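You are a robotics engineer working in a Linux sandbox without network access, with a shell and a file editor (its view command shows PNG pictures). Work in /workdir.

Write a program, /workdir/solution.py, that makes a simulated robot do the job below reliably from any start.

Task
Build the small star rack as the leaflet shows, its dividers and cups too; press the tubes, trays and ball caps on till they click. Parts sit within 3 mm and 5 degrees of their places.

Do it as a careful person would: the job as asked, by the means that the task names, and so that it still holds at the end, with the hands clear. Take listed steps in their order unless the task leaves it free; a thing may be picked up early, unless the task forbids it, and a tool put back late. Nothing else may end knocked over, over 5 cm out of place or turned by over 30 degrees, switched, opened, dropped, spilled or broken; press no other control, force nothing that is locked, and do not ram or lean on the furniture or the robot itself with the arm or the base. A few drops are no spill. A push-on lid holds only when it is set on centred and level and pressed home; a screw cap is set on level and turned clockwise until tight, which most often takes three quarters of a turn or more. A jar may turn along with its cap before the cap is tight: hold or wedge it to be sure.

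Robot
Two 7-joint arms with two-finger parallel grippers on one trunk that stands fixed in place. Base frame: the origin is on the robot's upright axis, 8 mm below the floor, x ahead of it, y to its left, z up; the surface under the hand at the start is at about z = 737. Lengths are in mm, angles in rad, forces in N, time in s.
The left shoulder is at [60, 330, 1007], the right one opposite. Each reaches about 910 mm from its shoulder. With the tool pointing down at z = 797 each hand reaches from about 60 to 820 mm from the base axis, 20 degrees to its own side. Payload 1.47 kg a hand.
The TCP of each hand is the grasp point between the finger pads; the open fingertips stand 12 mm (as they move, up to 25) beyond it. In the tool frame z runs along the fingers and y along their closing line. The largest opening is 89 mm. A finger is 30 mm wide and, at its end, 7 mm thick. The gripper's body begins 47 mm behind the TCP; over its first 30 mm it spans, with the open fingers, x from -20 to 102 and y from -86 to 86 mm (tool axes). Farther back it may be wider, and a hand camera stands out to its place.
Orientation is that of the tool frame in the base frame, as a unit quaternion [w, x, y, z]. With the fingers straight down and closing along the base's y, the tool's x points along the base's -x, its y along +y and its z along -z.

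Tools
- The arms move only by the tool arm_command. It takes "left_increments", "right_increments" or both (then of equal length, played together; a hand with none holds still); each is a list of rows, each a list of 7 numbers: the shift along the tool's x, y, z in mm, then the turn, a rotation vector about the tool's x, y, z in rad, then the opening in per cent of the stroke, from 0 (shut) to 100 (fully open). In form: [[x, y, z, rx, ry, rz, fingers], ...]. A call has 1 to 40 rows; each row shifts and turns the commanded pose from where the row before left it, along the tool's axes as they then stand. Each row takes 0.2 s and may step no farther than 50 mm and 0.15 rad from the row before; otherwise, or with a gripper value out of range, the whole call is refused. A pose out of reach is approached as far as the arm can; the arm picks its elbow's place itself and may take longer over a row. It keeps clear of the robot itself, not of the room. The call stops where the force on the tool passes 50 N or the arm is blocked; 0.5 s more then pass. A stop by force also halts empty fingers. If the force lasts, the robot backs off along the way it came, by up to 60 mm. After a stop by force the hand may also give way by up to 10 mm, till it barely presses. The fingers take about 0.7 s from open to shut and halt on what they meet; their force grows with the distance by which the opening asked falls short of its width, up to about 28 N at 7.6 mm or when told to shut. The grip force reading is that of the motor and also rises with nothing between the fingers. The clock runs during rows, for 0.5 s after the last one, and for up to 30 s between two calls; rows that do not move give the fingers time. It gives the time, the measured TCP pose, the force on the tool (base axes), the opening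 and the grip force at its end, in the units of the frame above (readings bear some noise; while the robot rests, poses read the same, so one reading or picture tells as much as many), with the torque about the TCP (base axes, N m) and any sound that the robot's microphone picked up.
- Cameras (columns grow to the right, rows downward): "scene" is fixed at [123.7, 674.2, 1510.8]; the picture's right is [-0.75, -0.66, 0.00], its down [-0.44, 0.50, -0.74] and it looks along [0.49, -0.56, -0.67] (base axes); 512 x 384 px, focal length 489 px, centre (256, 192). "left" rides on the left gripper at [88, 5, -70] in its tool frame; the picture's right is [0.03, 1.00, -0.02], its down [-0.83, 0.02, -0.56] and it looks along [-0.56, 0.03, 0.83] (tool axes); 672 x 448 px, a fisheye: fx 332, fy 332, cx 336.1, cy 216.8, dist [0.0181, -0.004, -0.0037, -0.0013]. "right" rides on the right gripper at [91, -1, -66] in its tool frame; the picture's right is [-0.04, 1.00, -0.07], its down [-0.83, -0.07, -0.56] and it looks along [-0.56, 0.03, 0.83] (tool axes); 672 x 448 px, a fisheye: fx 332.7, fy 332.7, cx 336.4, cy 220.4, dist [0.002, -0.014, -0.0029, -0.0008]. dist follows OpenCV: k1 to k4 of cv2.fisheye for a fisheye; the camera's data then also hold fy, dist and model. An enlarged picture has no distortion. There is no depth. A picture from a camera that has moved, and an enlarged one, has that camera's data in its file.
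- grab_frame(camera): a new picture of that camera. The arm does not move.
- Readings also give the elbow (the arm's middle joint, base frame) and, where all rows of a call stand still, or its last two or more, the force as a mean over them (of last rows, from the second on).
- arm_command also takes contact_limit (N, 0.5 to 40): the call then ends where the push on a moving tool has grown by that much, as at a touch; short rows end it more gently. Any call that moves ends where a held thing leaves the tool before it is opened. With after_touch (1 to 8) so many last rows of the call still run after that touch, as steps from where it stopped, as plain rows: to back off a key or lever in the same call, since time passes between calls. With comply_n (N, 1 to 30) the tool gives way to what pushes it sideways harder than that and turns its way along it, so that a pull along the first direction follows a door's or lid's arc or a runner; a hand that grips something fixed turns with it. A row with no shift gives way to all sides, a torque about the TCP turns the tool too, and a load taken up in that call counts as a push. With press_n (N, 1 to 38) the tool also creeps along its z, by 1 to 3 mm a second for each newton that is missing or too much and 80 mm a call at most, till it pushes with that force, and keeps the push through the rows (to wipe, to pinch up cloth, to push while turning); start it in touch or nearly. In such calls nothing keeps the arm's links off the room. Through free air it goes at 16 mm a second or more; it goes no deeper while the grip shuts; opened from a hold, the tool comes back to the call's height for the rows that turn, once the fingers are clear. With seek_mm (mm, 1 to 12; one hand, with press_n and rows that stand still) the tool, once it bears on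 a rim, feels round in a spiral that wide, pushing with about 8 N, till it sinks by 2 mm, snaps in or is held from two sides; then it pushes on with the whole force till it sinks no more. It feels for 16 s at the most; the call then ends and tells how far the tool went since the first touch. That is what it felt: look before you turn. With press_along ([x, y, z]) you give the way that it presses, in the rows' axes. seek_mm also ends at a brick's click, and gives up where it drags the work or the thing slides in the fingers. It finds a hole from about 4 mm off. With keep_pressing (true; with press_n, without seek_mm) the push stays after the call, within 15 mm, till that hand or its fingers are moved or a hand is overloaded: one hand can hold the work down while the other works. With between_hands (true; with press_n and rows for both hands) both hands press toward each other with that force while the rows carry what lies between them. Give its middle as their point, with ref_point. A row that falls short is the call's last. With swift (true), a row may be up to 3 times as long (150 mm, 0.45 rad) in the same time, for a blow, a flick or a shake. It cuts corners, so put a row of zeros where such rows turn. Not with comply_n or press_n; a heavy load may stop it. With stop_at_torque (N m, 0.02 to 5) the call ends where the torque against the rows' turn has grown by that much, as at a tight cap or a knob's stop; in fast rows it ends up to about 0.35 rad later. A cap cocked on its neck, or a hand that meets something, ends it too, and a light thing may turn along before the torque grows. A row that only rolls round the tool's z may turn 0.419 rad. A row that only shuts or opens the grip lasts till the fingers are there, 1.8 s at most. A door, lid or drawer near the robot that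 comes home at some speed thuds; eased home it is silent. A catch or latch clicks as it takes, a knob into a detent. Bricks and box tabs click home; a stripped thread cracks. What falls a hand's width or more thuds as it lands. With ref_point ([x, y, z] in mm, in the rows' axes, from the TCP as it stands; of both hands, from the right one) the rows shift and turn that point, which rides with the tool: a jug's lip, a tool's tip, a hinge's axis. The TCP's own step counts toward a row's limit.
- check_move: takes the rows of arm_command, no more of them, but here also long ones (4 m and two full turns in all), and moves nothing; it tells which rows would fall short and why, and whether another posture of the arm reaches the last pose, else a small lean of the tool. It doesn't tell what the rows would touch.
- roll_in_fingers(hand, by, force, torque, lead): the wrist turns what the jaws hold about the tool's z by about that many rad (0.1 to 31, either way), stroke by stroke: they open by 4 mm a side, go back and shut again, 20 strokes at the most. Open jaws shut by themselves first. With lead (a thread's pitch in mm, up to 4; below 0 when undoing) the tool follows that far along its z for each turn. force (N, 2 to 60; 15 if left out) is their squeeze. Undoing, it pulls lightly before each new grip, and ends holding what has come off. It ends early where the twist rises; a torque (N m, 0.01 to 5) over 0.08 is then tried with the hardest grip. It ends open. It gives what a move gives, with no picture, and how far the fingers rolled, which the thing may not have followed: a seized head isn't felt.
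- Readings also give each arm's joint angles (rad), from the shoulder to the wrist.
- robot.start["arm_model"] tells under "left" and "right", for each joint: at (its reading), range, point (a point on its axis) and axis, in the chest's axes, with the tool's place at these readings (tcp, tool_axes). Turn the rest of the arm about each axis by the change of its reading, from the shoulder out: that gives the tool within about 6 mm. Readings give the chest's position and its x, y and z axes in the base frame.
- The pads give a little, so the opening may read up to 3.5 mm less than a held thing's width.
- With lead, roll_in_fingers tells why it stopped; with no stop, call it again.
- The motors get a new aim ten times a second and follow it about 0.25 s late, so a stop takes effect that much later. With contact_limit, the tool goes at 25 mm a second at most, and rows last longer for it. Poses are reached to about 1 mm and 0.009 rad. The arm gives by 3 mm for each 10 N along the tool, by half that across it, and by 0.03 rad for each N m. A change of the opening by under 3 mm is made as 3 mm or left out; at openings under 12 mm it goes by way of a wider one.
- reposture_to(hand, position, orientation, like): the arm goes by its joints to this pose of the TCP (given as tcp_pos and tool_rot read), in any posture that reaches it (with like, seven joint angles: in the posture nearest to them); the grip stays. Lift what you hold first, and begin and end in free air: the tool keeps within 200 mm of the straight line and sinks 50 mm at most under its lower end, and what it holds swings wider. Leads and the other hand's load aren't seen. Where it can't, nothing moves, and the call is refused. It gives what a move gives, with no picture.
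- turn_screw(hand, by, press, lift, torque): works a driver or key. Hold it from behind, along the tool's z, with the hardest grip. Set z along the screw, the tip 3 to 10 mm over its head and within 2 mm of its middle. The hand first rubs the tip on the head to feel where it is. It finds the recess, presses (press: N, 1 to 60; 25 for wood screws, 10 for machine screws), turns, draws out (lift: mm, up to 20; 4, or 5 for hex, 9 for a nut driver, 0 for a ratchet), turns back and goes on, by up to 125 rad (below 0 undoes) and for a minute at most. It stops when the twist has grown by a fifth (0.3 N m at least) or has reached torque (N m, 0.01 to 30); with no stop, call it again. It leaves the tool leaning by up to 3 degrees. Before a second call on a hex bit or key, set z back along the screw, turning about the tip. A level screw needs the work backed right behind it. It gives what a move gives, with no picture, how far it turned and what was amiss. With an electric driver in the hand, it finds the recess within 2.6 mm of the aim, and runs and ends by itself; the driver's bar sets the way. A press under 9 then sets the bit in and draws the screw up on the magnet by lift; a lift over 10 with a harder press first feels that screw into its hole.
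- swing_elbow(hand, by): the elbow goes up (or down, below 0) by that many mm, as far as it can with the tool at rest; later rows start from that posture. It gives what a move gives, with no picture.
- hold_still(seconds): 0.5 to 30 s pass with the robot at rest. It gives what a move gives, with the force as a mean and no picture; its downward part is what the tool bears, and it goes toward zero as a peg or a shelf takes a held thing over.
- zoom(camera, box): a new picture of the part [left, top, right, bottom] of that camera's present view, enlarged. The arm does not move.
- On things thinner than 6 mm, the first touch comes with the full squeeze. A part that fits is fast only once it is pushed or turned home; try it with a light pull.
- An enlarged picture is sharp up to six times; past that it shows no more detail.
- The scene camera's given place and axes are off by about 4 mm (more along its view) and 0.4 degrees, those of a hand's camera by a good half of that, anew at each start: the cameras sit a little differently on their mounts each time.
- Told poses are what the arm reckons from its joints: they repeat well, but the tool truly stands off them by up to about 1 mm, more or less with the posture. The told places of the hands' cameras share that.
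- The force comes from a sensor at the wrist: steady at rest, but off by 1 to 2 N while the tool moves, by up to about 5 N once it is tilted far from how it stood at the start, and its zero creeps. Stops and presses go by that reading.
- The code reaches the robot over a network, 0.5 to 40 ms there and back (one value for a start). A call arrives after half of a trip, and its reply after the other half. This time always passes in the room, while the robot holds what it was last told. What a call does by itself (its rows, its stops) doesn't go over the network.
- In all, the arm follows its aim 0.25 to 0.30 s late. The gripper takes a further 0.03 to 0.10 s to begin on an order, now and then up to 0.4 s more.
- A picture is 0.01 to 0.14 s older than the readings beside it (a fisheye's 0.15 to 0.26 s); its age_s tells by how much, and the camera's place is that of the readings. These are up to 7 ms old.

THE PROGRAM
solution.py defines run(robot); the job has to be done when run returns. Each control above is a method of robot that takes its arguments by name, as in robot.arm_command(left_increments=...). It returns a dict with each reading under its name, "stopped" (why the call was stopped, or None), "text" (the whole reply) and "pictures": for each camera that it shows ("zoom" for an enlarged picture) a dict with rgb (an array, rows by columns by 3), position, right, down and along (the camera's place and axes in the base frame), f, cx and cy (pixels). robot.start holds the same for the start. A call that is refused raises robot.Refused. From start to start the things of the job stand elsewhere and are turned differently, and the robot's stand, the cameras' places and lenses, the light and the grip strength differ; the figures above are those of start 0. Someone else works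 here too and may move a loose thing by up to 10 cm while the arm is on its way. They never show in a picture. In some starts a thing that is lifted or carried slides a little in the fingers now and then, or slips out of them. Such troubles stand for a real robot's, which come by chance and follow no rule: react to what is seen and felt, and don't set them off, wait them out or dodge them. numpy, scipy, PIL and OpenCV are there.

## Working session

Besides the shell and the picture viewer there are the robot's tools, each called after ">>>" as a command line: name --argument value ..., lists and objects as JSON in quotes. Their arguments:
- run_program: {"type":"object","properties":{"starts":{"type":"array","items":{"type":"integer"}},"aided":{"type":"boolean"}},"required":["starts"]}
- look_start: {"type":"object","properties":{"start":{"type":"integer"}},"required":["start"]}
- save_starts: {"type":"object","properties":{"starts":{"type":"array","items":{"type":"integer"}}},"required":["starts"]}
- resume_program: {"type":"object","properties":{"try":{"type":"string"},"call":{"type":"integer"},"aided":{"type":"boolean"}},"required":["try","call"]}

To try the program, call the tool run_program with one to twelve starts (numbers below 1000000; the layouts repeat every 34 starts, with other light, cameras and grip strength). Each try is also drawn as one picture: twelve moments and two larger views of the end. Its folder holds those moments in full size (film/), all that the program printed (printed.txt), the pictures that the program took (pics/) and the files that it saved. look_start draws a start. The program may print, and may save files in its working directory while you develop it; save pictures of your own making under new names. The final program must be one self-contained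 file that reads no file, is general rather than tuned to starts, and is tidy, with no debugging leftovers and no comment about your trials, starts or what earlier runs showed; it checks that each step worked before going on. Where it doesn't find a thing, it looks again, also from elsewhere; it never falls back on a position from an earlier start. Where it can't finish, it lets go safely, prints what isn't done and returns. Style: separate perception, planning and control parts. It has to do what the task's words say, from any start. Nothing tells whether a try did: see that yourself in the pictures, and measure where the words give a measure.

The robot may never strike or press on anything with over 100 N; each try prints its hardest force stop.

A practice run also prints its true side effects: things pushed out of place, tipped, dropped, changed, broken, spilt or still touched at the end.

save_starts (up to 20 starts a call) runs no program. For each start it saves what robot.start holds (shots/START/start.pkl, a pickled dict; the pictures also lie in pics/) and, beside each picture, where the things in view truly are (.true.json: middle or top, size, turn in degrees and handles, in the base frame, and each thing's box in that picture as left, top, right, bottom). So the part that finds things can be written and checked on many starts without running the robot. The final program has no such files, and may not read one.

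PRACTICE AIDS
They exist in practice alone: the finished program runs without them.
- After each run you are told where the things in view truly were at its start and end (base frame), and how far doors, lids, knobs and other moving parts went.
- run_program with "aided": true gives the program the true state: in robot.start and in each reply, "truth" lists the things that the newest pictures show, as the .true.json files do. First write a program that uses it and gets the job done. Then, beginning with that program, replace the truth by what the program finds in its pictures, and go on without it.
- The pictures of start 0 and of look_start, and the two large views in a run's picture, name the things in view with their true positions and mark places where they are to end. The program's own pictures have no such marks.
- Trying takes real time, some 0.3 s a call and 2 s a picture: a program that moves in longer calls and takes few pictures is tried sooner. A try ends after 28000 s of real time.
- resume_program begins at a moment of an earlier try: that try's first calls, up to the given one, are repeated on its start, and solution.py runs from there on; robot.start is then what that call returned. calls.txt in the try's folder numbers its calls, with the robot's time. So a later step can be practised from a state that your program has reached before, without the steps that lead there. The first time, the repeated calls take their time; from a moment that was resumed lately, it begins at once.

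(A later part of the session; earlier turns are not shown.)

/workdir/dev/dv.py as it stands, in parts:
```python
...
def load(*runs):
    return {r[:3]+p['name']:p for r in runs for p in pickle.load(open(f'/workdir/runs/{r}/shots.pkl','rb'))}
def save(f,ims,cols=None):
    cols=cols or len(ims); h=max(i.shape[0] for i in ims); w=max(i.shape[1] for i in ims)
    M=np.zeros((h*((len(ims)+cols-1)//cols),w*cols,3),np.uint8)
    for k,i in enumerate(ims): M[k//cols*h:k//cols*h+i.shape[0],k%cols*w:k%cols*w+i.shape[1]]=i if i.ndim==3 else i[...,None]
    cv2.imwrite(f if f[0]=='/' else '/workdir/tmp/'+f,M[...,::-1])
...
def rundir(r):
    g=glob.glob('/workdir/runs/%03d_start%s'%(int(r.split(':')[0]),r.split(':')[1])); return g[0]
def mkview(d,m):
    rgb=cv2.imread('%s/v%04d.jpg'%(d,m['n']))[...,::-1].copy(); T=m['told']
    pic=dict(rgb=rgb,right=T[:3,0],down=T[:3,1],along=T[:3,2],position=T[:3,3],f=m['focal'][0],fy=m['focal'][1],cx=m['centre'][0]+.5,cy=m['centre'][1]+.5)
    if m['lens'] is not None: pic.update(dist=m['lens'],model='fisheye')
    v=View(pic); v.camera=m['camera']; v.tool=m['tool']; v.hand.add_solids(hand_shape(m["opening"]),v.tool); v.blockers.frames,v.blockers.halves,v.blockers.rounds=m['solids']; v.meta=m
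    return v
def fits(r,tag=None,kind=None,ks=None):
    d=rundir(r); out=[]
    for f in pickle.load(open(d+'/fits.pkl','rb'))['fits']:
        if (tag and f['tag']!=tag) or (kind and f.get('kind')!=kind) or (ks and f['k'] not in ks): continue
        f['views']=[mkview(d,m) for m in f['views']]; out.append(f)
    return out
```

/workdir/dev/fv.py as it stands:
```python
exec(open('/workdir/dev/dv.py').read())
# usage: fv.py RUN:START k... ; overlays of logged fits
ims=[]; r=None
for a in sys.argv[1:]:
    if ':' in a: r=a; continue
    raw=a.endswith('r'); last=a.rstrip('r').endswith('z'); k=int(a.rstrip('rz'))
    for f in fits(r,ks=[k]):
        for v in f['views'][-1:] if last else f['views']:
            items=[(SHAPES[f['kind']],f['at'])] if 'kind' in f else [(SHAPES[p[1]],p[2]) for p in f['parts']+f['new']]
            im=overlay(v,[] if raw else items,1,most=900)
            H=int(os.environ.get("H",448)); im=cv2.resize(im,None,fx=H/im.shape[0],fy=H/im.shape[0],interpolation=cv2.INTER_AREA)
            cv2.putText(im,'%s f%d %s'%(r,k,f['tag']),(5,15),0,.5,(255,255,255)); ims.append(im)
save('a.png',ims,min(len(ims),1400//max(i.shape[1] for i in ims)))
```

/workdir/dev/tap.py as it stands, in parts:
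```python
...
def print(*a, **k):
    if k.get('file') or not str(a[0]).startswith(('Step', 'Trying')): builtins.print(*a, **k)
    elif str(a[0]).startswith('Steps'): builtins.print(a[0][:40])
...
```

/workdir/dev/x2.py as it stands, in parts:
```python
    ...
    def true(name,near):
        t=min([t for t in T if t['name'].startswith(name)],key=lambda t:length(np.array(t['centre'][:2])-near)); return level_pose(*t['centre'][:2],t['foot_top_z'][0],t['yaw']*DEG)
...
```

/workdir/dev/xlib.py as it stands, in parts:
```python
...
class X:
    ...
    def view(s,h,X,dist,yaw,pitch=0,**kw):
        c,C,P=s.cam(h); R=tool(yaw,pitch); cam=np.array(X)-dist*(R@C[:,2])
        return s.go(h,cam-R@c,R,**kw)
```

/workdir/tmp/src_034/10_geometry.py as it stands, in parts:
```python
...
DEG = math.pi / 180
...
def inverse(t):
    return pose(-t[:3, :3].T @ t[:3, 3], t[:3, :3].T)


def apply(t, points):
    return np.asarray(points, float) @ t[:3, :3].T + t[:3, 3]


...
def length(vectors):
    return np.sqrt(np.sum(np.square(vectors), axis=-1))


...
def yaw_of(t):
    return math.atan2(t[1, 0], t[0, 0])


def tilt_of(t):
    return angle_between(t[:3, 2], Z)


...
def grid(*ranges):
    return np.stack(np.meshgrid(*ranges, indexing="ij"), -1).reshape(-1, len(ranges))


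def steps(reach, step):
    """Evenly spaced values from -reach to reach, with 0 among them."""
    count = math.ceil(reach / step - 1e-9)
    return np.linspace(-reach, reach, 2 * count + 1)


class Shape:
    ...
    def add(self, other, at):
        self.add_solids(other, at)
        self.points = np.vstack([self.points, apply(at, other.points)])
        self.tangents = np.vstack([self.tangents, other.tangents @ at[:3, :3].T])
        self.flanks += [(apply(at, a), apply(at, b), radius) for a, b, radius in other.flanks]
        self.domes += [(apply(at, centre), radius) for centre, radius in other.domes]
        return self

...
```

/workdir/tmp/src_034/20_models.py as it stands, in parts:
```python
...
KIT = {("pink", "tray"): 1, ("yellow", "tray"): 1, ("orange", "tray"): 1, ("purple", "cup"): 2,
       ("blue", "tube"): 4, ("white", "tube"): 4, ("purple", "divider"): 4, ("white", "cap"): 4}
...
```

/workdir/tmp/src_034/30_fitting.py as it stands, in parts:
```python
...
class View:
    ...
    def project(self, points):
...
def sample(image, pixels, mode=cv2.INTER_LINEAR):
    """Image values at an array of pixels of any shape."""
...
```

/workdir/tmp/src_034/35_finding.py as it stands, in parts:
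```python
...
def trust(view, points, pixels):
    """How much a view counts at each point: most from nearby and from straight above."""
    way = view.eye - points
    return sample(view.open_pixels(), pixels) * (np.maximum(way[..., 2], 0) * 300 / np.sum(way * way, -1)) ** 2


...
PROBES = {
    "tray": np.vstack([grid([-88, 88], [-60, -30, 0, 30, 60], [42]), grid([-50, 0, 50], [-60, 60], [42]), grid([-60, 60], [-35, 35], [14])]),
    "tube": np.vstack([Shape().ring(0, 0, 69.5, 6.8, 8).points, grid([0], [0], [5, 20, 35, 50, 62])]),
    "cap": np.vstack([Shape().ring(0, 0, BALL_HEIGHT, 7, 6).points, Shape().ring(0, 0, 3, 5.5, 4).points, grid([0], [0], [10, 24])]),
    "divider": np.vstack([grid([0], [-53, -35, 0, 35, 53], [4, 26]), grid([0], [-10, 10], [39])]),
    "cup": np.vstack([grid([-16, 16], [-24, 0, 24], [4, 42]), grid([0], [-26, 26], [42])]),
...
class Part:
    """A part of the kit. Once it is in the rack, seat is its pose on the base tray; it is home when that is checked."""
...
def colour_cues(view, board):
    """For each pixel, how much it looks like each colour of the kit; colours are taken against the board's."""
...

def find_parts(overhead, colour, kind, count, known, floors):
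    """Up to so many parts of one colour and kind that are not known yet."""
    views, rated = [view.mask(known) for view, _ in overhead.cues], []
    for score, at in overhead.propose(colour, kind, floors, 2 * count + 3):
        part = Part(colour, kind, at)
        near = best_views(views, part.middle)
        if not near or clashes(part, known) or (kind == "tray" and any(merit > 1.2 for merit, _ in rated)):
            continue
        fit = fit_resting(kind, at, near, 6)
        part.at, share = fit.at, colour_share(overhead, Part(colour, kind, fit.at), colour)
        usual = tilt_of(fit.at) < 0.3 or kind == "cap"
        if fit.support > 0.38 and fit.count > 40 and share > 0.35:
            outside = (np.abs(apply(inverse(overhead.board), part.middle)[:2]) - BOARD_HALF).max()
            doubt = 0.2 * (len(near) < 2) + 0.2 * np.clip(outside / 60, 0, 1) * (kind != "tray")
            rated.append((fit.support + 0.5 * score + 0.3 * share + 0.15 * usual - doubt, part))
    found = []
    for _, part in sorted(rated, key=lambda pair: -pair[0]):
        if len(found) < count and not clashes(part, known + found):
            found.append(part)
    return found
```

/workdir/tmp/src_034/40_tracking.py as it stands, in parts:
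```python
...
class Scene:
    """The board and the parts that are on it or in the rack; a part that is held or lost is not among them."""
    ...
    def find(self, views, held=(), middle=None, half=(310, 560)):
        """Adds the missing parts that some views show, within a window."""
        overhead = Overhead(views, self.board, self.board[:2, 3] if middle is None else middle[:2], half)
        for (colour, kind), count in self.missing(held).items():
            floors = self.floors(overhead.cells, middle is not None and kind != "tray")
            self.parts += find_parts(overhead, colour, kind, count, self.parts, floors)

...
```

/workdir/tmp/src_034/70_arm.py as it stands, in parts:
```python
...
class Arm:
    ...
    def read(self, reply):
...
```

```bash
cd /workdir && W=150 ./lg 34 79 45 1530 | grep "find f\|forget\|RECOVER" | head -40; ls shots | tr '\n' ' '; python - <<'E'
import json,glob
f=sorted(glob.glob('shots/11/*scene*.true.json')+glob.glob('shots/11/pics/*scene*.true.json'))
print(f)
d=json.load(open(f[0]))
print(str(d)[:300])
for t in (d if isinstance(d,list) else d['things']): print(t.get('name'),end='; ')
E
```

```text
 68.0 #30 find f2 missing {('yellow', 'tray'): 1}
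 97.0 #46 find f4 missing {('yellow', 'tray'): 1}
 103.1 #49 find f5 missing {('yellow', 'tray'): 1}
 108.1 #52 find f6 missing {('yellow', 'tray'): 1}
 111.5 #54 find f7 missing {('yellow', 'tray'): 1}
 117.5 #57 find f8 missing {('yellow', 'tray'): 1}
 124.1 #60 find f9 missing {('yellow', 'tray'): 1}
 132.5 #64 find f10 missing {('yellow', 'tray'): 1}
 136.7 #67 find f11 missing {('yellow', 'tray'): 1}
 151.7 #72 RECOVER the white cap does not lie as it seemed to
 155.9 #75 find f14 missing {('yellow', 'tray'): 1, ('white', 'cap'): 1}
 177.4 #90 find f18 missing {('yellow', 'tray'): 1, ('white', 'cap'): 1}
 180.3 #93 find f19 white cap [863 -29 730.] t82 missing {('yellow', 'tray'): 1}
 183.7 #96 find f20 missing {('yellow', 'tray'): 1}
 187.0 #99 find f21 missing {('yellow', 'tray'): 1}
 191.7 #103 find f23 missing {('yellow', 'tray'): 1}
 225.3 #128 find f29 missing {('yellow', 'tray'): 1}
 228.1 #131 find f30 missing {('yellow', 'tray'): 1}
 231.5 #134 find f31 missing {('yellow', 'tray'): 1}
 243.1 #140 find f33 missing {('yellow', 'tray'): 1}
 278.0 #166 find f39 missing {('yellow', 'tray'): 1}
 304.9 #182 find f41 missing {('yellow', 'tray'): 1}
 307.7 #185 find f42 missing {('yellow', 'tray'): 1}
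 316.9 #191 find f44 missing {('yellow', 'tray'): 1}
 354.1 #223 find f50 missing {('yellow', 'tray'): 1}
 356.9 #226 find f51 missing {('yellow', 'tray'): 1}
 361.1 #229 find f52 yellow tray [610 202 765.] t1 missing {}
 532.1 #372 RECOVER the purple divider is not in the left hand
 534.3 #375 find f77 purple divider [354 -15 730.] t90 missing {}
 615.1 #422 RECOVER the purple divider does not lie as it seemed to
 846.8 #611 RECOVER the purple divider is not in the right hand
 856.0 #615 find f119 purple divider [350 -5 739.] t0 missing {}
 959.8 #717 RECOVER the purple divider does not go into its place
 968.3 #722 RECOVER the purple divider met something on its way down
 978.0 #728 RECOVER the purple divider met something on its way down
 986.7 #733 RECOVER the purple divider met something on its way down
 995.4 #738 RECOVER the purple divider met something on its way down
1005.0 #744 RECOVER the purple divider met something on its way down
1026.8 #759 RECOVER the purple divider is not in the right hand
1029.4 #762 find f149 purple divider [595 -286 730.] t90 missing {}
0 1 10 11 12 13 14 15 16 17 18 19 2 3 4 5 6 7 8 9 ['shots/11/pics/000_scene.true.json']
{'time_s': 0.0, 'things': [{'name': 'pink star tray', 'centre': [593.0, -36.0, 759.0], 'size': [192.0, 136.0, 60.0], 'yaw': 70.0, 'tilt': 0, 'foot_top_z': [729.0, 789.0], 'box': [185, 148, 275, 237]}, {'name': 'purple divider', 'centre': [439.0, -18.0, 750.0], 'size': [3.0, 116.0, 43.0], 'yaw': 169.
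pink star tray; purple divider; purple divider; purple divider; purple divider; purple hanging cup; purple hanging cup; yellow star tray; orange star tray; white tube; white tube; white tube; white tube; blue tube; blue tube; blue tube; 
```

```bash
cd /workdir && cat > tmp/q.py <<'E'
exec(open('/workdir/dev/dv.py').read())
f=fits('34:79',ks=[1])[0]
print(f.keys())
B=f['board']; print(B[:3,3],yaw_of(B)/DEG)
ims=[]
for v in f['views'][1:3]:
    c=colour_cues(v,B)
    ims+= [v.rgb,(np.dstack([c[...,3],c[...,5],c[...,2]])*255).astype(np.uint8)]
save('a.png',ims,2)
E
python tmp/q.py
```

```text
dict_keys(['k', 'tag', 'views', 'board', 'parts', 'args', 'new'])
[531.37 -72.43 728.43] -1.804851338014507
```

View /workdir/tmp/a.png

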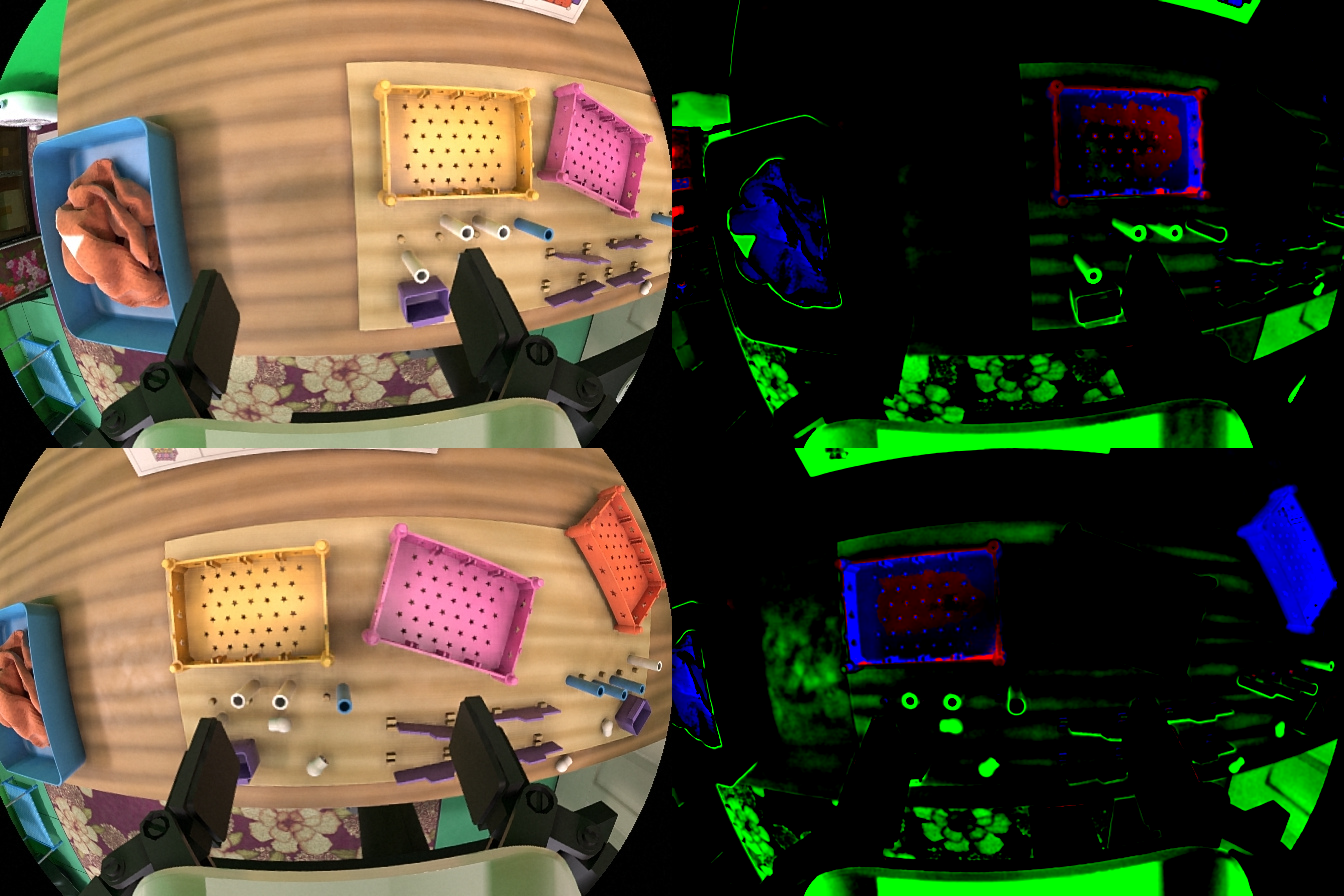

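```bash
cd /workdir && cat > dev/t_hue.py <<'E'
exec(open('/workdir/dev/dv.py').read())
def hc(view,board):
    logs = np.log(cv2.GaussianBlur(view.rgb.astype(np.float32), (0, 0), 0.9) + 6)
    points = apply(board, grid(steps(170, 6), steps(395, 6), [0]))
    pixels = view.project(points); weights = trust(view, points, pixels)
    if not weights.any(): return None
    wood = sample(logs, pixels[weights > 0.15 * weights.max()]); reference = np.median(wood, 0)
    for _ in range(3):
        off = (wood - reference).std(1); reference = np.median(wood[off <= 1.2 * np.median(off)], 0)
    return logs-reference
seen=set(); out={}
for d in sorted(glob.glob('/workdir/runs/0[1-3]*_start*'),reverse=True):
    s=d.split('start')[1]; r=d.split('/')[-1][:3]
    if s in seen or not os.path.exists(d+'/fits.pkl') or not s.isdigit(): continue
    try: F=pickle.load(open(d+'/fits.pkl','rb'))['fits']
    except Exception as e: continue
    F=[f for f in F if f['tag']=='find']
    if not F or len(F[0]['views'])<8 or F[0]['parts']: continue
    seen.add(s); f=F[0]; parts=list(f['new'])
    for g in F[1:]:
        parts+=[p for p in g['new'] if p[1]=='tray' and p[0] not in [q[0] for q in parts]]
    views=[mkview(d,m) for m in f['views']]; acc={}
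    for v in views:
        L=hc(v,f['board'])
        if L is None: continue
        for p in parts:
            if p[1] not in('tray','cup'): continue
            P=apply(p[2],PROBES[p[1]]); px=v.project(P); w=trust(v,P,px); x=sample(L,px)[w>0.3]
            if len(x): acc.setdefault(p[0],[]).append(x)
    line='%s:%-3s'%(r,s)
    for c in('purple','pink','orange','yellow'):
        if c not in acc: line+=' | none'; continue
        x=np.vstack(acc[c]); a,b=x[:,0]-x[:,1],x[:,2]-x[:,1]; h=np.arctan2(a,b)/DEG; ch=np.hypot(a,b); h=(h[ch>0.2]+60)%360-60
        out.setdefault(c,[]).append((np.percentile(h,[10,50,90]),np.median(ch)))
        line+=' | %4d %4d %4d c%.2f'%(*np.percentile(h,[10,50,90]),np.median(ch))
    print(line)
E
OMP_NUM_THREADS=1 python dev/t_hue.py
```

```text
034:87  |    0    7   10 c0.87 |   38   46   51 c0.76 |  145  150  155 c1.10 |  174  177  179 c0.90
034:79  |    2    5   10 c0.76 |   28   36   42 c0.86 |   84  100  106 c0.53 |  159  170  193 c0.31
034:78  |    5    9   15 c0.83 |   39   46   55 c0.72 |  116  138  148 c0.76 |  170  173  175 c0.71
034:77  |   -3    2    8 c0.81 |   31   36   40 c0.84 |   76  100  110 c0.53 |  167  170  174 c0.41
034:76  |    1    5    9 c0.77 |   42   52   62 c0.64 |  153  161  164 c1.18 |  178  181  188 c0.98
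034:75  |   -3    3    9 c0.80 |   32   39   47 c0.72 |  120  138  147 c0.66 |  175  179  186 c0.67
034:74  |    5    9   14 c0.65 |   34   43   52 c0.66 |  111  133  139 c0.66 |  171  174  178 c0.63
034:72  |    4    9   15 c0.79 |   37   42   52 c0.73 |   97  113  124 c0.65 |  171  173  178 c0.66
034:70  |    5   10   14 c0.78 |   39   45   52 c0.65 |  114  141  151 c0.68 |  174  178  180 c0.63
034:68  |    7   10   14 c0.80 |   40   50   58 c0.67 |  127  147  154 c0.94 |  174  175  177 c0.91
031:7   |    1    4   10 c0.70 |   39   44   49 c0.85 |  100  132  139 c0.81 |  170  173  174 c0.69
031:39  |    4    9   12 c0.85 |   35   39   45 c0.86 |   77  107  118 c0.60 |  169  173  177 c0.77
031:3   |   -1    4    8 c0.70 |   28   38   45 c0.77 |   88  111  120 c0.50 |  170  173  183 c0.65
031:19  |    1    6   10 c0.84 |   33   41   46 c0.75 |  127  135  143 c0.90 |  173  175  178 c0.73
031:18  |   -5    2    8 c0.77 |   35   42   53 c0.68 |  131  149  158 c0.80 |  178  181  185 c0.86
031:17  |    5    8   11 c0.70 |   50   60   75 c0.64 |  153  158  163 c1.59 |  178  180  186 c1.00
031:16  |   -3    5    9 c0.71 |   33   39   45 c0.75 |   91  118  129 c0.62 |  172  175  178 c0.68
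031:15  |    3    7   11 c0.77 |   37   48   56 c0.66 |  137  150  157 c0.77 |  179  182  185 c0.83
031:12  |    2    8   13 c0.80 |   33   38   42 c0.76 |   78  104  111 c0.45 |  163  168  172 c0.59
031:1   |    4    9   14 c0.70 |   40   48   60 c0.53 |  130  144  151 c0.81 |  172  176  185 c0.59
025:5   |    1    8   22 c0.71 |   31   40   52 c0.67 |  117  130  138 c0.50 |  160  178  186 c0.55
025:2   |   -1    2    6 c0.74 |   43   47   54 c0.63 |  137  151  158 c0.75 |  178  180  186 c0.67
025:11  |    4    7   14 c0.68 |   29   42   55 c0.53 |  123  135  140 c0.47 |  175  184  201 c0.55
019:9   |    4    7   17 c0.92 |   29   35   41 c0.78 |   76  114  127 c0.49 |  167  172  177 c0.39
019:8   |    6   10   13 c0.79 |   43   49   57 c0.74 |  134  143  150 c0.81 |  173  175  177 c0.79
019:6   |   -3   11   15 c0.81 |   27   36   44 c0.78 |   82   97  117 c0.55 |  169  171  176 c0.54
019:4   |    8   10   15 c0.92 |   36   40   49 c0.83 |   91  117  132 c0.61 |  169  172  176 c0.71
019:10  |    6   10   13 c0.97 |   32   39   44 c0.99 |   88  122  134 c0.68 |  166  171  173 c0.67
017:14  |   -2    8   12 c0.78 |   36   42   48 c0.63 |  119  132  141 c0.59 |  173  176  181 c0.52
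017:13  |    4    8   12 c0.82 |   36   43   47 c1.02 |  111  128  135 c0.78 |  169  172  174 c1.08
016:0   |    1    6   11 c0.79 |   31   41   55 c0.55 |  126  142  150 c0.57 |  179  182  188 c0.49
```

```bash
cd /workdir && W=150 ./lg 34 79 136 182 | grep -v "feel" | head -30; H=300 python dev/fv.py 34:79 14z 18z 19z
```

```text
 136.7 #67 find f11 missing {('yellow', 'tray'): 1}
 136.7 #67 site [547 -52.9 728.3] r[0 0 88.2] from [592 -35.4 727.9] r[-0.4 -0.1 69.8] board [531.4 -72.4 728.3] r[0 0 -1.8]
 136.7 #67 RELAY white cap
 136.7 #67 pick? white cap [463 186 737.] left grasp 0 w30 lean 3 slant -0.05 cost 5.1
 151.7 #72 refit white cap f12 False s0.00 [463.3 198.8 735.9] tilt 83 moved [0 0 0.] r[0 0 0.]
 151.7 #72 RECOVER the white cap does not lie as it seemed to
 151.7 #72 pick? pink tray [592 -35 764.] left grasp 11 w3 lean 10 slant 0.00 cost 0.2
 155.9 #75 refit pink tray f13 True s0.95 [591.9 -34.4 727.8] tilt 0 moved [0 1 -0.1] r[0.3 0.6 0.]
 155.9 #75 find f14 missing {('yellow', 'tray'): 1, ('white', 'cap'): 1}
 155.9 #75 pick? pink tray [592 -34 764.] left grasp 11 w3 lean 10 slant 0.00 cost 0.2
 165.7 #81 held tray f15 s0.93 n500 moved [0.7 -0.1 -0.8] r[-0.3 0.2 -0.1]
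 165.7 #81 SET_DOWN
 167.9 #84 held tray f16 s0.91 n500 moved [0 0 -0.] r[0 0 0.]
 177.4 #90 refit pink tray f17 True s0.94 [547.4 -53.3 728.2] tilt 0 moved [0.2 -0.3 -0.2] r[-0.1 0.2 0.]
 177.4 #90 find f18 missing {('yellow', 'tray'): 1, ('white', 'cap'): 1}
 177.4 #90 == STEP 2 purple divider cpu 56
 180.3 #93 find f19 white cap [863 -29 730.] t82 missing {('yellow', 'tray'): 1}
```

View /workdir/tmp/a.png

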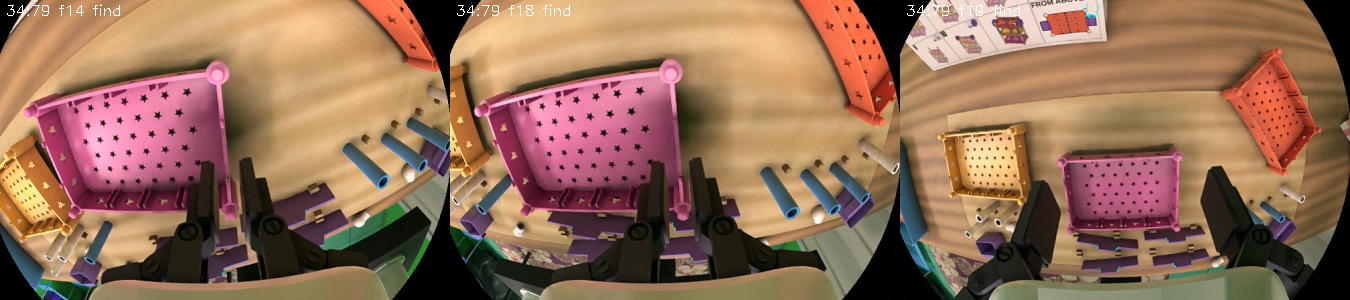

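```bash
cd /workdir && cat dev/tap.py | head -90
```

```text
# ---------------------------------------------------------------- dev tap (not in the final build)
import pickle, time, traceback, os
np.set_printoptions(precision=1, suppress=True, linewidth=200)
_T = dict(t=0, n=0, log=open('log.txt', 'w'), fits=[], k=0, truth=None)
def _log(*a): print('%6.1f #%d' % (_T['t'], _T['n']), *a, file=_T['log'], flush=True)
def _p(t): return '%s r%s' % (t[:3, 3], turn_of(t) / DEG)
def _d(a, b): return '%s r%s' % (a[:3, 3] - b[:3, 3], turn_of(a @ inverse(b)) / DEG)
class _Tap:
    def __init__(s, r): s.r = r; s.start = r.start; s.Refused = r.Refused
    def __getattr__(s, k):
        def f(**kw):
            r = getattr(s.r, k)(**kw); _T['n'] += 1; _T['t'] = r.get('t', _T['t']); _T['reply'] = r
            if r.get('heard'): _log('   HEARD', r['heard'])
            if r.get('stopped') and 'as much as was asked' not in r['stopped']: _log('   STOP', r['stopped'])
            if k == 'check_move':
                if 'every row is in reach' not in r['text']: _log('   CHECK', r['text'][:300].replace('\n', ' '))
            elif k not in ('arm_command', 'zoom', 'grab_frame'): _log('   ', k)
            return r
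        return f
def _wrap(owner, name, before=None, after=None):
    old = owner[name] if isinstance(owner, dict) else getattr(owner, name)
    def new(*a, **kw):
        if before: before(*a, **kw)
        r = old(*a, **kw)
        if after: after(r, *a, **kw)
        return r
    owner.__setitem__(name, new) if isinstance(owner, dict) else setattr(owner, name, new)
def _rec(tag, views, **kw):
    _T['k'] += 1
    _T['fits'].append(dict(k=_T['k'], tag=tag, views=[dict(v.meta, solids=(v.blockers.frames, v.blockers.halves, v.blockers.rounds)) for v in views if hasattr(v, 'meta')], **kw))
    return 'f%d' % _T['k']
def _look_after(v, arm, *a, **k):
    v.meta = dict(n=_T['n'], side=arm.side, camera=v.camera, told=v.told, tool=v.tool, focal=v.focal, centre=v.centre, lens=v.lens, opening=arm.opening, mount=arm.mount)
    cv2.imwrite('v%04d.jpg' % _T['n'], v.rgb[..., ::-1], [cv2.IMWRITE_JPEG_QUALITY, 96, cv2.IMWRITE_JPEG_SAMPLING_FACTOR, cv2.IMWRITE_JPEG_SAMPLING_FACTOR_444])
_G = globals()
_wrap(Arm, 'look', after=_look_after)
_wrap(Arm, 'feel', after=lambda r, s, goal, force, *a: _log('   feel', s.side[0], force, 'left %.1f' % r, 'off', _d(s.at, goal), 'F', s.force))
_wrap(Chain, 'give', lambda s, q, f: _log('      F', np.array(_T['reply'][('left' if s.shoulder[1] > 0 else 'right') + '_wrist_force']), np.array(_T['reply'][('left' if s.shoulder[1] > 0 else 'right') + '_tcp_pos'])))
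_wrap(Arm, 'settle', lambda s, g: _T.__setitem__('n0', _T['n']), lambda r, s, g: _log('   settle', _T['n'] - _T['n0'], _d(s.at, g)))
def _reg0(v, *a): _T['cam'] = v.camera
def _reg1(ok, v, *a): v.meta['camera'] = v.camera; _log('   register', ok, 's%.2f' % _T['sup'], (v.camera - _T['cam'])[:3, 3])
_wrap(_G, 'register', _reg0, _reg1)
_wrap(Arm, 'set_opening', after=lambda r, s, w: _log('   opening', w, '->', s.opening, 'F', s.force))
_wrap(Arm, 'follow', after=lambda r, s, poses: _log('   go', s.side[0], len(poses), s.at[:3, 3], 'tilt %d spin %d' % (angle_between(s.at[:3, 2], -Z) / DEG, spin_of(s.at) / DEG), 'err', _d(s.at, poses[-1]), 'q3 %.1f' % s.joints[2]))
_wrap(_G, 'fit_held', after=lambda f, load, views: _log('   held', load.part.kind, _rec('held', views, kind=load.part.kind, at=f.at, prior=views[0].tool @ load.held, pad=load.grasp.pad, width=load.grasp.width), 's%.2f n%d' % (f.support, f.count), 'moved', _d(pose(-load.grasp.pad) @ inverse(views[0].tool) @ f.at @ inverse(load.held) @ pose(load.grasp.pad), pose())))
def _refit0(s, part, views): _T['was'] = part.at
_wrap(Scene, 'refit', _refit0, lambda ok, s, part, views: _log('   refit', part, _rec('refit', [views], kind=part.kind, at=part.at, prior=_T['was']), ok, 's%.2f' % (edge_support(part.shape, part.at, [views]).support if ok else _T['sup']), part.at[:3, 3], 'tilt %.0f' % (tilt_of(part.at) / DEG), 'moved', _d(part.at, _T['was'])))
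def _rack0(s, *a, **k): _T['was'] = s.rack
def _rack1(ok, s, views, also=(), without=None):
    top = max((p for p in s.built if p.kind == 'tray' and p is not without), key=lambda p: p.seat[2, 3])
    _log('   rack', _rec('rack', views, kind='tray', at=top.at, prior=_T['was'] @ top.seat), ok, 's%.2f' % _T['sup'], 'moved', _d(top.at, _T['was'] @ top.seat), 'tilt %.2f' % (tilt_of(s.rack) / DEG))
_wrap(_G, 'refine_pose', after=lambda f, *a, **k: _T.__setitem__('sup', f.support))
_wrap(Scene, 'fit_rack', _rack0, _rack1)
_wrap(Scene, 'fit_seated', after=lambda f, s, part, views: _log('   seated', part, _rec('seated', views, kind=part.kind, at=f.at, prior=part.at), 's%.2f n%d' % (f.support, f.count), 'off', _d(inverse(part.at) @ f.at, pose())))
def _find0(s, *a, **k): _T['parts'] = list(s.parts)
_wrap(Scene, 'find', _find0, lambda r, s, views, *a, **k: _log('find', _rec('find', views, board=s.board, parts=[(p.colour, p.kind, p.at, p.seat) for p in _T['parts']], args=a[1:], new=[(p.colour, p.kind, p.at) for p in s.parts if p not in _T['parts']]), '; '.join('%s %s t%d' % (p, p.middle.round(), tilt_of(p.at) / DEG) for p in s.parts if p not in _T['parts']), 'missing', s.missing()))
_wrap(Scene, 'find_tumbled', _find0, lambda p, s, views, held, colour, spot: _log('tumbled', _rec('tumbled', views, board=s.board, parts=[(q.colour, q.kind, q.at, q.seat) for q in _T['parts']], args=(colour, spot), new=[(p.colour, p.kind, p.at)] if p else []), colour, spot, p and '%s %s t%d s%.2f' % (p, p.middle.round(), tilt_of(p.at) / DEG, edge_support(p.shape, p.at, views).support)))
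_wrap(Scene, 'forget_moved', _find0, lambda r, s, view, target: [_log('   FORGOT', p, p.middle, _rec('forgot', [view.mask(s.parts)], kind=p.kind, at=p.at, prior=p.at)) for p in _T['parts'] if p not in s.parts])
_wrap(_G, 'plan_pick', after=lambda p, arms, t, part, goal, gs: _log(' pick?', part, part.middle.round(), p and '%s grasp %d w%.0f lean %.0f slant %.2f cost %.1f' % (p.arm.side, gs.index(p.grasp), p.grasp.width, angle_between(p.tool[:3, 2], -Z) / DEG, p.tool[2, 1], p.cost)))
_wrap(_G, 'choose_site', after=lambda r, arms, s, base: _log('site', _p(r), 'from', _p(base.at), 'board', _p(s.board)))
for _n in ('set_down', 'seat', 'press', 'finish', 'search', 'hand_over', 'study', 'drag', 'shove_rack'): _wrap(Hands, _n, lambda *a, _n=_n, **k: _log(' ' + _n.upper()))
_wrap(Arm, 'wipe', after=lambda r, s, move, f: _log('   wipe', move, s.at[:3, 3], 'F', s.force))
for _n in ('relay', 'recover', 'make_room'): _wrap(Job, _n, lambda s, a, *b, _n=_n: _log(_n.upper(), a))
def _state(job):
    import copy
    d = dict(board=job.scene.board, parts=[(p.colour, p.kind, p.at, p.seat, p.home) for p in job.scene.parts], arms=[(a.mount, a.told_mount, a.aim, a.asked, a.busy, a.lens.__dict__ | dict(rgb=None, tones=None, _field=None, _open=None, hand=None, blockers=None)) for a in job.hands.arms], model={k: job.hands.arms[0].robot.start[k] for k in ('arm_model', 'chest position', 'chest axes')})
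    _T.setdefault('states', {})[_T['n']] = d
def _add0(job, step): _state(job); _log('== STEP', LEAFLET.index(step) + 1, step.colour, step.kind, 'cpu %.0f' % time.process_time())
_wrap(Job, 'add_part', _add0); _wrap(Job, 'lay_base', _add0)
_run = run
import builtins
def print(*a, **k):
    if k.get('file') or not str(a[0]).startswith(('Step', 'Trying')): builtins.print(*a, **k)
    elif str(a[0]).startswith('Steps'): builtins.print(a[0][:40])
def run(robot):
    t0 = time.time()
    try: _run(_Tap(robot))
    except Exception: print(traceback.format_exc().splitlines()[-1][:150]); _log(traceback.format_exc())
    pickle.dump(dict(fits=_T['fits'], states=_T.get('states')), open('fits.pkl', 'wb')); print('wall %.0f sim %.0f cpu %.0f calls %d' % (time.time() - t0, _T['t'], time.process_time(), _T['n']))
```

```bash
cd /workdir
cat > dev/t_phantom.py <<'E'
exec(open('/workdir/dev/dv.py').read())
import inspect
# every logged find is replayed with one more of each small sort wanted; extra finds are phantoms
src=open('/workdir/src/35_finding.py').read(); src=src[src.index('def find_parts'):]
src=src.replace("            rated.append(","            part.info=(score,fit.support,share,outside,len(near),fit.count)\n            rated.append(")
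exec(src)
for s in KIT:
    if s[1]!='tray': KIT[s]+=1
rows=[]
for r in sys.argv[1:]:
    d=rundir(r); F=[f for f in pickle.load(open(d+'/fits.pkl','rb'))['fits'] if f['tag']=='find']
    F=[f for k,f in enumerate(F) if f['new'] or k%4==1][:9]
    for f in F:
        views=[mkview(d,m) for m in f['views']]; sc=Scene(); sc.board=f['board']
        for c,k,at,seat in f['parts']: p=Part(c,k,at); p.seat=seat; sc.parts.append(p)
        n=len(sc.parts); sc.find(views,(),*f['args'])
        for p in sc.parts[n:]:
            if p.kind=='tray': continue
            old=any(q[1]==p.kind and length(Part(*q).middle-p.middle)<15 for q in f['new'])
            rows.append((r,f['k'],str(p),old,p.middle,tilt_of(p.at)/DEG,p.info,apply(inverse(sc.board),p.middle)))
pickle.dump(rows,open('/workdir/tmp/ph_%s.pkl'%sys.argv[1].replace(':','_'),'wb'))
E
rm -f tmp/ph_*; (OMP_NUM_THREADS=1 timeout 550 python dev/t_phantom.py 34:68 34:70 34:72 34:74 34:75 34:76 34:77 34:78 34:79 34:87 & OMP_NUM_THREADS=1 timeout 550 python dev/t_phantom.py 31:1 31:3 31:7 31:12 31:15 31:16 31:17 31:18 31:19 31:39; wait); ls tmp/ph_*
```

```text
tmp/ph_31_1.pkl
tmp/ph_34_68.pkl
```

```bash
cd /workdir && cat > dev/t_ph2.py <<'E'
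import pickle,glob,numpy as np
rows=[r for f in glob.glob('/workdir/tmp/ph_*.pkl') for r in pickle.load(open(f,'rb'))]
np.set_printoptions(precision=2,suppress=True,linewidth=170)
for name in sorted({r[2] for r in rows}):
    for first in (True,False):
        a=np.array([r[6][:3] for r in rows if r[2]==name and r[3] and (r[1]==1)==first])
        if len(a): print(name,'survey' if first else 'later',len(a),'score',np.percentile(a[:,0],[0,5,50]),'support',np.percentile(a[:,1],[0,5,50]),'share',np.percentile(a[:,2],[0,5,50]))
ex=[r for r in rows if not r[3] or (r[1]>1 and r[6][1]+r[6][0]<1.15)]
print(len(ex))
for r in sorted(ex,key=lambda r:(r[2],-r[6][0]-r[6][1]))[:70]: print('%-6s f%-3d %-14s %s t%-3d sc%.2f s%.2f sh%.2f out%4d n%d c%d'%(r[0],r[1],r[2],'OLD' if r[3] else '   ',r[5],*r[6]),r[7].round().astype(int))
E
python dev/t_ph2.py
```

```text
blue tube survey 80 score [0.64 0.72 0.87] support [0.52 0.55 0.7 ] share [0.51 0.77 0.9 ]
purple cup survey 59 score [0.53 0.56 0.71] support [0.42 0.47 0.65] share [0.64 0.69 0.92]
purple cup later 10 score [0.71 0.72 0.88] support [0.52 0.59 0.7 ] share [0.66 0.74 1.  ]
purple divider survey 79 score [0.57 0.67 0.81] support [0.57 0.65 0.78] share [0.56 0.72 0.86]
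white cap survey 66 score [0.51 0.6  0.85] support [0.47 0.52 0.72] share [0.51 0.62 0.87]
white cap later 6 score [0.57 0.6  0.87] support [0.47 0.47 0.6 ] share [0.58 0.61 0.77]
white tube survey 80 score [0.4  0.45 0.58] support [0.56 0.59 0.73] share [0.6  0.61 0.75]
white tube later 2 score [0.93 0.94 0.95] support [0.96 0.96 0.97] share [0.94 0.94 0.95]
157
34:72  f112 blue tube          t0   sc0.84 s0.98 sh1.00 out-151 n1 c65 [ 24 -29 179]
31:19  f8   blue tube          t90  sc0.71 s0.58 sh0.86 out  32 n1 c212 [-207 -276    0]
31:18  f159 blue tube          t90  sc0.75 s0.51 sh0.94 out  33 n1 c181 [-208 -318    0]
31:7   f43  blue tube          t90  sc0.65 s0.58 sh0.41 out  35 n1 c244 [-211 -115    0]
34:79  f51  blue tube          t89  sc0.65 s0.53 sh0.76 out  50 n2 c438 [-225 -317   -1]
34:72  f1   blue tube          t90  sc0.68 s0.48 sh0.50 out  36 n2 c479 [-211  -95    0]
34:78  f123 blue tube          t89  sc0.64 s0.47 sh0.78 out  36 n1 c257 [-211 -266    0]
31:7   f1   blue tube          t89  sc0.62 s0.48 sh0.70 out  -9 n3 c772 [ -70 -390    0]
31:7   f34  blue tube          t89  sc0.65 s0.44 sh0.65 out  62 n1 c258 [-238 -237    0]
34:76  f1   blue tube          t89  sc0.66 s0.41 sh0.69 out  38 n4 c880 [-214 -291   -1]
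31:3   f1   blue tube          t89  sc0.54 s0.47 sh0.80 out  54 n4 c883 [-230 -357   -2]
34:79  f7   blue tube          t90  sc0.48 s0.50 sh0.40 out  49 n4 c835 [-225  -33    0]
34:77  f1   blue tube          t89  sc0.55 s0.43 sh0.80 out  35 n4 c822 [-210 -340    0]
31:17  f1   blue tube          t0   sc0.58 s0.40 sh0.82 out  33 n3 c773 [-209 -243   48]
34:87  f150 blue tube          t0   sc0.46 s0.49 sh0.57 out  34 n1 c257 [-209  153   48]
31:12  f1   blue tube          t89  sc0.47 s0.49 sh0.39 out -70 n4 c783 [-47 329   7]
34:79  f1   blue tube          t89  sc0.55 s0.40 sh0.80 out  50 n4 c927 [-225 -279   -1]
34:78  f1   blue tube          t90  sc0.51 s0.43 sh0.66 out  35 n3 c720 [-210 -224   -1]
34:79  f19  blue tube          t0   sc0.41 s0.51 sh0.61 out-129 n1 c163 [ -46 -262   56]
31:16  f1   blue tube          t89  sc0.43 s0.49 sh0.60 out  33 n4 c931 [-209 -259    0]
34:79  f2   blue tube          t90  sc0.51 s0.40 sh0.53 out  51 n4 c981 [-227 -117    0]
34:75  f23  blue tube          t0   sc0.36 s0.53 sh0.42 out  43 n1 c257 [-218  214   48]
31:19  f1   blue tube          t89  sc0.45 s0.39 sh0.76 out  35 n3 c736 [-210 -433    0]
31:18  f1   blue tube          t90  sc0.43 s0.39 sh0.60 out  35 n4 c983 [-210 -148    0]
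31:15  f1   blue tube          t0   sc0.41 s0.39 sh0.66 out  37 n3 c630 [-212 -320   48]
34:87  f1   blue tube          t0   sc0.39 s0.41 sh0.50 out  36 n4 c1010 [-211 -332   48]
34:74  f1   blue tube          t89  sc0.27 s0.46 sh0.49 out  37 n4 c839 [-213 -299    1]
34:87  f14  blue tube          t89  sc0.30 s0.42 sh0.37 out  32 n1 c202 [-208 -170    0]
34:87  f14  purple cup         t90  sc0.70 s0.71 sh0.72 out -74 n1 c188 [-101   66   28]
34:70  f128 purple cup         t90  sc0.77 s0.60 sh0.53 out -44 n1 c89 [-130 -315   19]
34:75  f4   purple cup         t90  sc0.46 s0.76 sh0.42 out-133 n1 c113 [ -42 -200   28]
34:75  f23  purple cup         t89  sc0.35 s0.84 sh0.40 out -21 n1 c104 [-154   82   28]
34:75  f16  purple cup         t89  sc0.41 s0.77 sh0.58 out  57 n1 c393 [-233 -131   11]
31:7   f47  purple cup         t89  sc0.66 s0.47 sh0.58 out -14 n1 c158 [-160 -126   28]
34:78  f123 purple cup         t90  sc0.58 s0.44 sh0.74 out -25 n1 c251 [-149 -283   28]
31:1   f123 purple cup         t89  sc0.55 s0.44 sh0.66 out -75 n1 c195 [-100  304   28]
34:79  f51  purple cup         t89  sc0.54 s0.43 sh0.46 out  42 n1 c124 [-218 -183   20]
31:19  f8   purple cup         t89  sc0.57 s0.39 sh0.45 out-111 n1 c93 [ -64 -113   28]
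34:79  f11  purple cup         t90  sc0.49 s0.43 sh0.70 out 161 n2 c93 [336  43  20]
31:12  f126 purple cup         t0   sc0.35 s0.52 sh0.44 out-109 n1 c190 [ 65 -39  43]
31:39  f1   purple cup         t90  sc0.37 s0.44 sh0.44 out -96 n4 c1207 [-78  43  20]
31:7   f43  purple cup         t0   sc0.32 s0.39 sh0.39 out  43 n1 c341 [-219   15   18]
34:87  f14  purple divider     t0   sc0.80 s0.51 sh0.81 out  30 n1 c463 [-206   62   11]
34:75  f23  purple divider     t0   sc0.74 s0.51 sh0.73 out   8 n1 c280 [-184  334   11]
34:78  f143 purple divider     t0   sc0.25 s0.99 sh0.57 out-144 n1 c45 [ 31 -57  36]
34:78  f145 purple divider     t0   sc0.66 s0.42 sh0.46 out  36 n1 c407 [-211 -193   11]
34:78  f123 purple divider     t0   sc0.64 s0.44 sh0.46 out  44 n1 c403 [-219  -58   11]
31:15  f102 purple divider     t0   sc0.52 s0.49 sh0.54 out  30 n1 c433 [-206  138   11]
34:75  f16  purple divider     t90  sc0.45 s0.54 sh0.37 out-150 n1 c61 [25 49 16]
31:16  f1   purple divider     t0   sc0.50 s0.46 sh0.45 out  54 n2 c807 [-230  160   11]
34:87  f14  purple divider     t89  sc0.34 s0.55 sh0.36 out  53 n1 c486 [-228  195   -6]
31:19  f8   purple divider     t0   sc0.41 s0.48 sh0.62 out  30 n1 c461 [-206 -111   11]
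31:39  f1   purple divider     t90  sc0.38 s0.51 sh0.40 out   5 n4 c1853 [-180   64   -4]
34:79  f7   purple divider     t0   sc0.38 s0.51 sh0.44 out  45 n4 c1759 [-221  163   11]
31:19  f1   purple divider     t89  sc0.46 s0.41 sh0.46 out -81 n4 c1903 [-93 -74   1]
34:79  f19  purple divider     t0   sc0.38 s0.47 sh0.41 out 169 n1 c165 [345  28  11]
34:78  f1   purple divider     t89  sc0.36 s0.45 sh0.39 out  -8 n4 c1889 [-166  -71    0]
34:75  f1   purple divider     t0   sc0.36 s0.44 sh0.40 out  27 n4 c1801 [-203  259   10]
34:79  f2   purple divider     t0   sc0.34 s0.45 sh0.43 out  46 n4 c1758 [-221  121   12]
34:79  f1   purple divider     t89  sc0.36 s0.43 sh0.37 out -12 n4 c1794 [-162   52    0]
31:39  f1   purple divider     t89  sc0.31 s0.46 sh0.40 out -23 n4 c1805 [-151  -74    1]
34:74  f1   purple divider     t89  sc0.38 s0.39 sh0.42 out -60 n4 c1878 [-115   70    3]
31:12  f1   purple divider     t89  sc0.33 s0.42 sh0.36 out -33 n4 c1868 [-142   57    0]
34:79  f30  white cap          t82  sc0.93 s0.78 sh0.91 out -99 n2 c186 [-75 257  10]
34:79  f20  white cap          t82  sc0.95 s0.75 sh1.00 out -98 n1 c46 [-77 255  10]
31:15  f102 white cap          t82  sc0.81 s0.79 sh0.98 out  50 n1 c107 [-215  451    2]
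34:79  f41  white cap          t82  sc0.88 s0.66 sh0.97 out -97 n2 c142 [-78 256  10]
34:72  f112 white cap          t82  sc0.91 s0.59 sh0.96 out  41 n1 c98 [-217   98    2]
31:19  f8   white cap          t83  sc0.80 s0.68 sh1.00 out  34 n1 c96 [-209   57    2]
34:79  f51  white cap          t82  sc0.76 s0.72 sh0.87 out  54 n1 c128 [-230   52    2]
```

```bash
cd /workdir && sed -n 1,95p src/30_fitting.py; grep -n "SKINS\b.*=\|^HULLS\|^KIT\|^SYMM" src/*.py; cat dev/ed.py
```

```text
# ======================================================================================
# PERCEPTION: pictures, and the fitting of a shape's edges to them
# ======================================================================================

class View:
    """One picture with its camera. The hand that took it, and other blockers, are shapes in the base frame."""

    def __init__(self, picture, correction=None):
        self.rgb = np.asarray(picture["rgb"])
        axes = np.stack([picture["right"], picture["down"], picture["along"]], 1)
        self.told = pose(picture["position"], Rotation.from_matrix(axes).as_matrix())
        self.camera = self.told if correction is None else self.told @ correction
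        self.focal = np.array([picture["f"], picture.get("fy", picture["f"])], float)
        self.centre = np.array([picture["cx"], picture["cy"]], float) - 0.5
        self.lens = np.array(picture["dist"], float) if picture.get("model") == "fisheye" else None
        self.size = np.array(self.rgb.shape[1::-1])
        self.tool, self.hand, self.blockers = None, Shape(), Shape()
        self.tones = cv2.GaussianBlur(np.sqrt(self.rgb.astype(np.float32) + 8), (0, 0), 0.7)
        self._field = self._open = None

    @property
    def eye(self):
        return self.camera[:3, 3]

    def _stretch(self, angle):
        square = angle * angle
        return 1 + square * (self.lens[0] + square * (self.lens[1] + square * (self.lens[2] + square * self.lens[3])))

    def project(self, points):
        local = (points - self.eye) @ self.camera[:3, :3]
        if self.lens is None:
            return local[..., :2] / np.maximum(local[..., 2:], 1e-3) * self.focal + self.centre
        radius = np.maximum(length(local[..., :2]), 1e-9)
        angle = np.arctan2(radius, local[..., 2])
        scale = angle * self._stretch(np.minimum(angle, 1.2)) / radius
        return local[..., :2] * scale[..., None] * self.focal + self.centre

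    def rays(self, pixels):
        flat = (np.asarray(pixels, float) - self.centre) / self.focal
        depth = np.ones(flat.shape[:-1])
        if self.lens is not None:
            angle = radius = np.maximum(length(flat), 1e-9)
            for _ in range(4):
                angle = radius / self._stretch(angle)
            depth = radius / np.tan(angle)
        return unit(np.concatenate([flat, depth[..., None]], -1)) @ self.camera[:3, :3].T

    def holds(self, pixels, margin=2):
        inside = ((pixels >= margin) & (pixels <= self.size - 1 - margin)).all(-1)
        if self.lens is not None:
            inside &= length((pixels - self.centre) / self.focal) < 1.0
        return inside

    def mask(self, parts):
        """Makes the hand and these parts the blockers."""
        self.blockers = Shape().add_solids(self.hand, pose())
        for part in parts:
            self.blockers.add_solids(part.shape, part.at)
        return self

    def open_pixels(self):
        """1 where the picture shows the room and not the hand, else 0."""
        if self._open is None:
            pixels = grid(np.arange(2, self.size[1], 4), np.arange(2, self.size[0], 4))[:, ::-1]
            free = self.holds(pixels) & ~self.hand.hides(self.eye + 200 * self.rays(pixels), self.eye, 1.5)
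            free = cv2.erode(free.reshape(-1, (self.size[0] + 1) // 4).astype(np.float32), np.ones((3, 3)))
            self._open = cv2.resize(free, tuple(self.size))
        return self._open

    def scale(self, point):
        """Pixels per mm at a point."""
        return float(self.focal[0] / max(length(point - self.eye), 1.0))

    def slopes(self, points):
        """How the pixel of each point moves with the point: points by 2 by 3."""
        return np.stack([self.project(points + 0.05 * a) - self.project(points - 0.05 * a) for a in (X, Y, Z)], -1) * 10

    def field(self):
        """Edge direction at each pixel as a complex number of twice the angle, saturating at length 1."""
        if self._field is None:
            across, down = (cv2.Sobel(self.tones, cv2.CV_32F, 1 - k, k, scale=0.125) for k in (0, 1))
            xx, yy, xy = (across * across).sum(-1), (down * down).sum(-1), (across * down).sum(-1)
            self._field = np.stack([xx - yy, 2 * xy], -1) / (xx + yy + 0.25 ** 2)[..., None]
        return self._field


def sample(image, pixels, mode=cv2.INTER_LINEAR):
    """Image values at an array of pixels of any shape."""
    flat = np.ascontiguousarray(pixels, np.float32).reshape(-1, 2)
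    padded = np.zeros((len(flat) // 1024 + 1, 1024, 2), np.float32)
    padded.reshape(-1, 2)[:len(flat)] = flat
    values = cv2.remap(image, padded, None, mode, borderMode=cv2.BORDER_REPLICATE)
    return values.reshape(-1, *image.shape[2:])[:len(flat)].reshape(pixels.shape[:-1] + image.shape[2:])


src/20_models.py:118:SKINS = {kind: shape.skin(1.0) for kind, shape in SHAPES.items()}
src/20_models.py:119:HULLS = {kind: shape.skin(9.0) for kind, shape in SHAPES.items()}
src/20_models.py:122:SYMMETRIES = {"tray": spins(2), "divider": spins(2), "cup": spins(1), "cap": spins(24),
src/20_models.py:165:KIT = {("pink", "tray"): 1, ("yellow", "tray"): 1, ("orange", "tray"): 1, ("purple", "cup"): 2,
import glob,re
def _f(k): return glob.glob('/workdir/src/%s*.py'%k)[0] if str(k).isdigit() else k
def sub(k,a,b):
    f=_f(k); s=open(f).read(); assert s.count(a)==1,(f,s.count(a),a); open(f,'w').write(s.replace(a,b))
def put(k,name,new):
    """replace the def/class called name (any indent) by new text ('' deletes)"""
    f=_f(k); L=open(f).read().split('\n'); hits=[i for i,l in enumerate(L) if re.match(r'\s*(def|class) %s\\b'%name,l) or re.match(r'\s*(def|class) %s[(:]'%name,l)]
    assert len(hits)==1,(f,name,hits); i=hits[0]; ind=len(L[i])-len(L[i].lstrip()); j=i+1
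    while j<len(L) and (not L[j].strip() or len(L[j])-len(L[j].lstrip())>ind): j+=1
    if new.strip():
        while not L[j-1].strip(): j-=1
    L[i:j]=new.strip('\n').split('\n') if new.strip() else []; open(f,'w').write('\n'.join(L))
```

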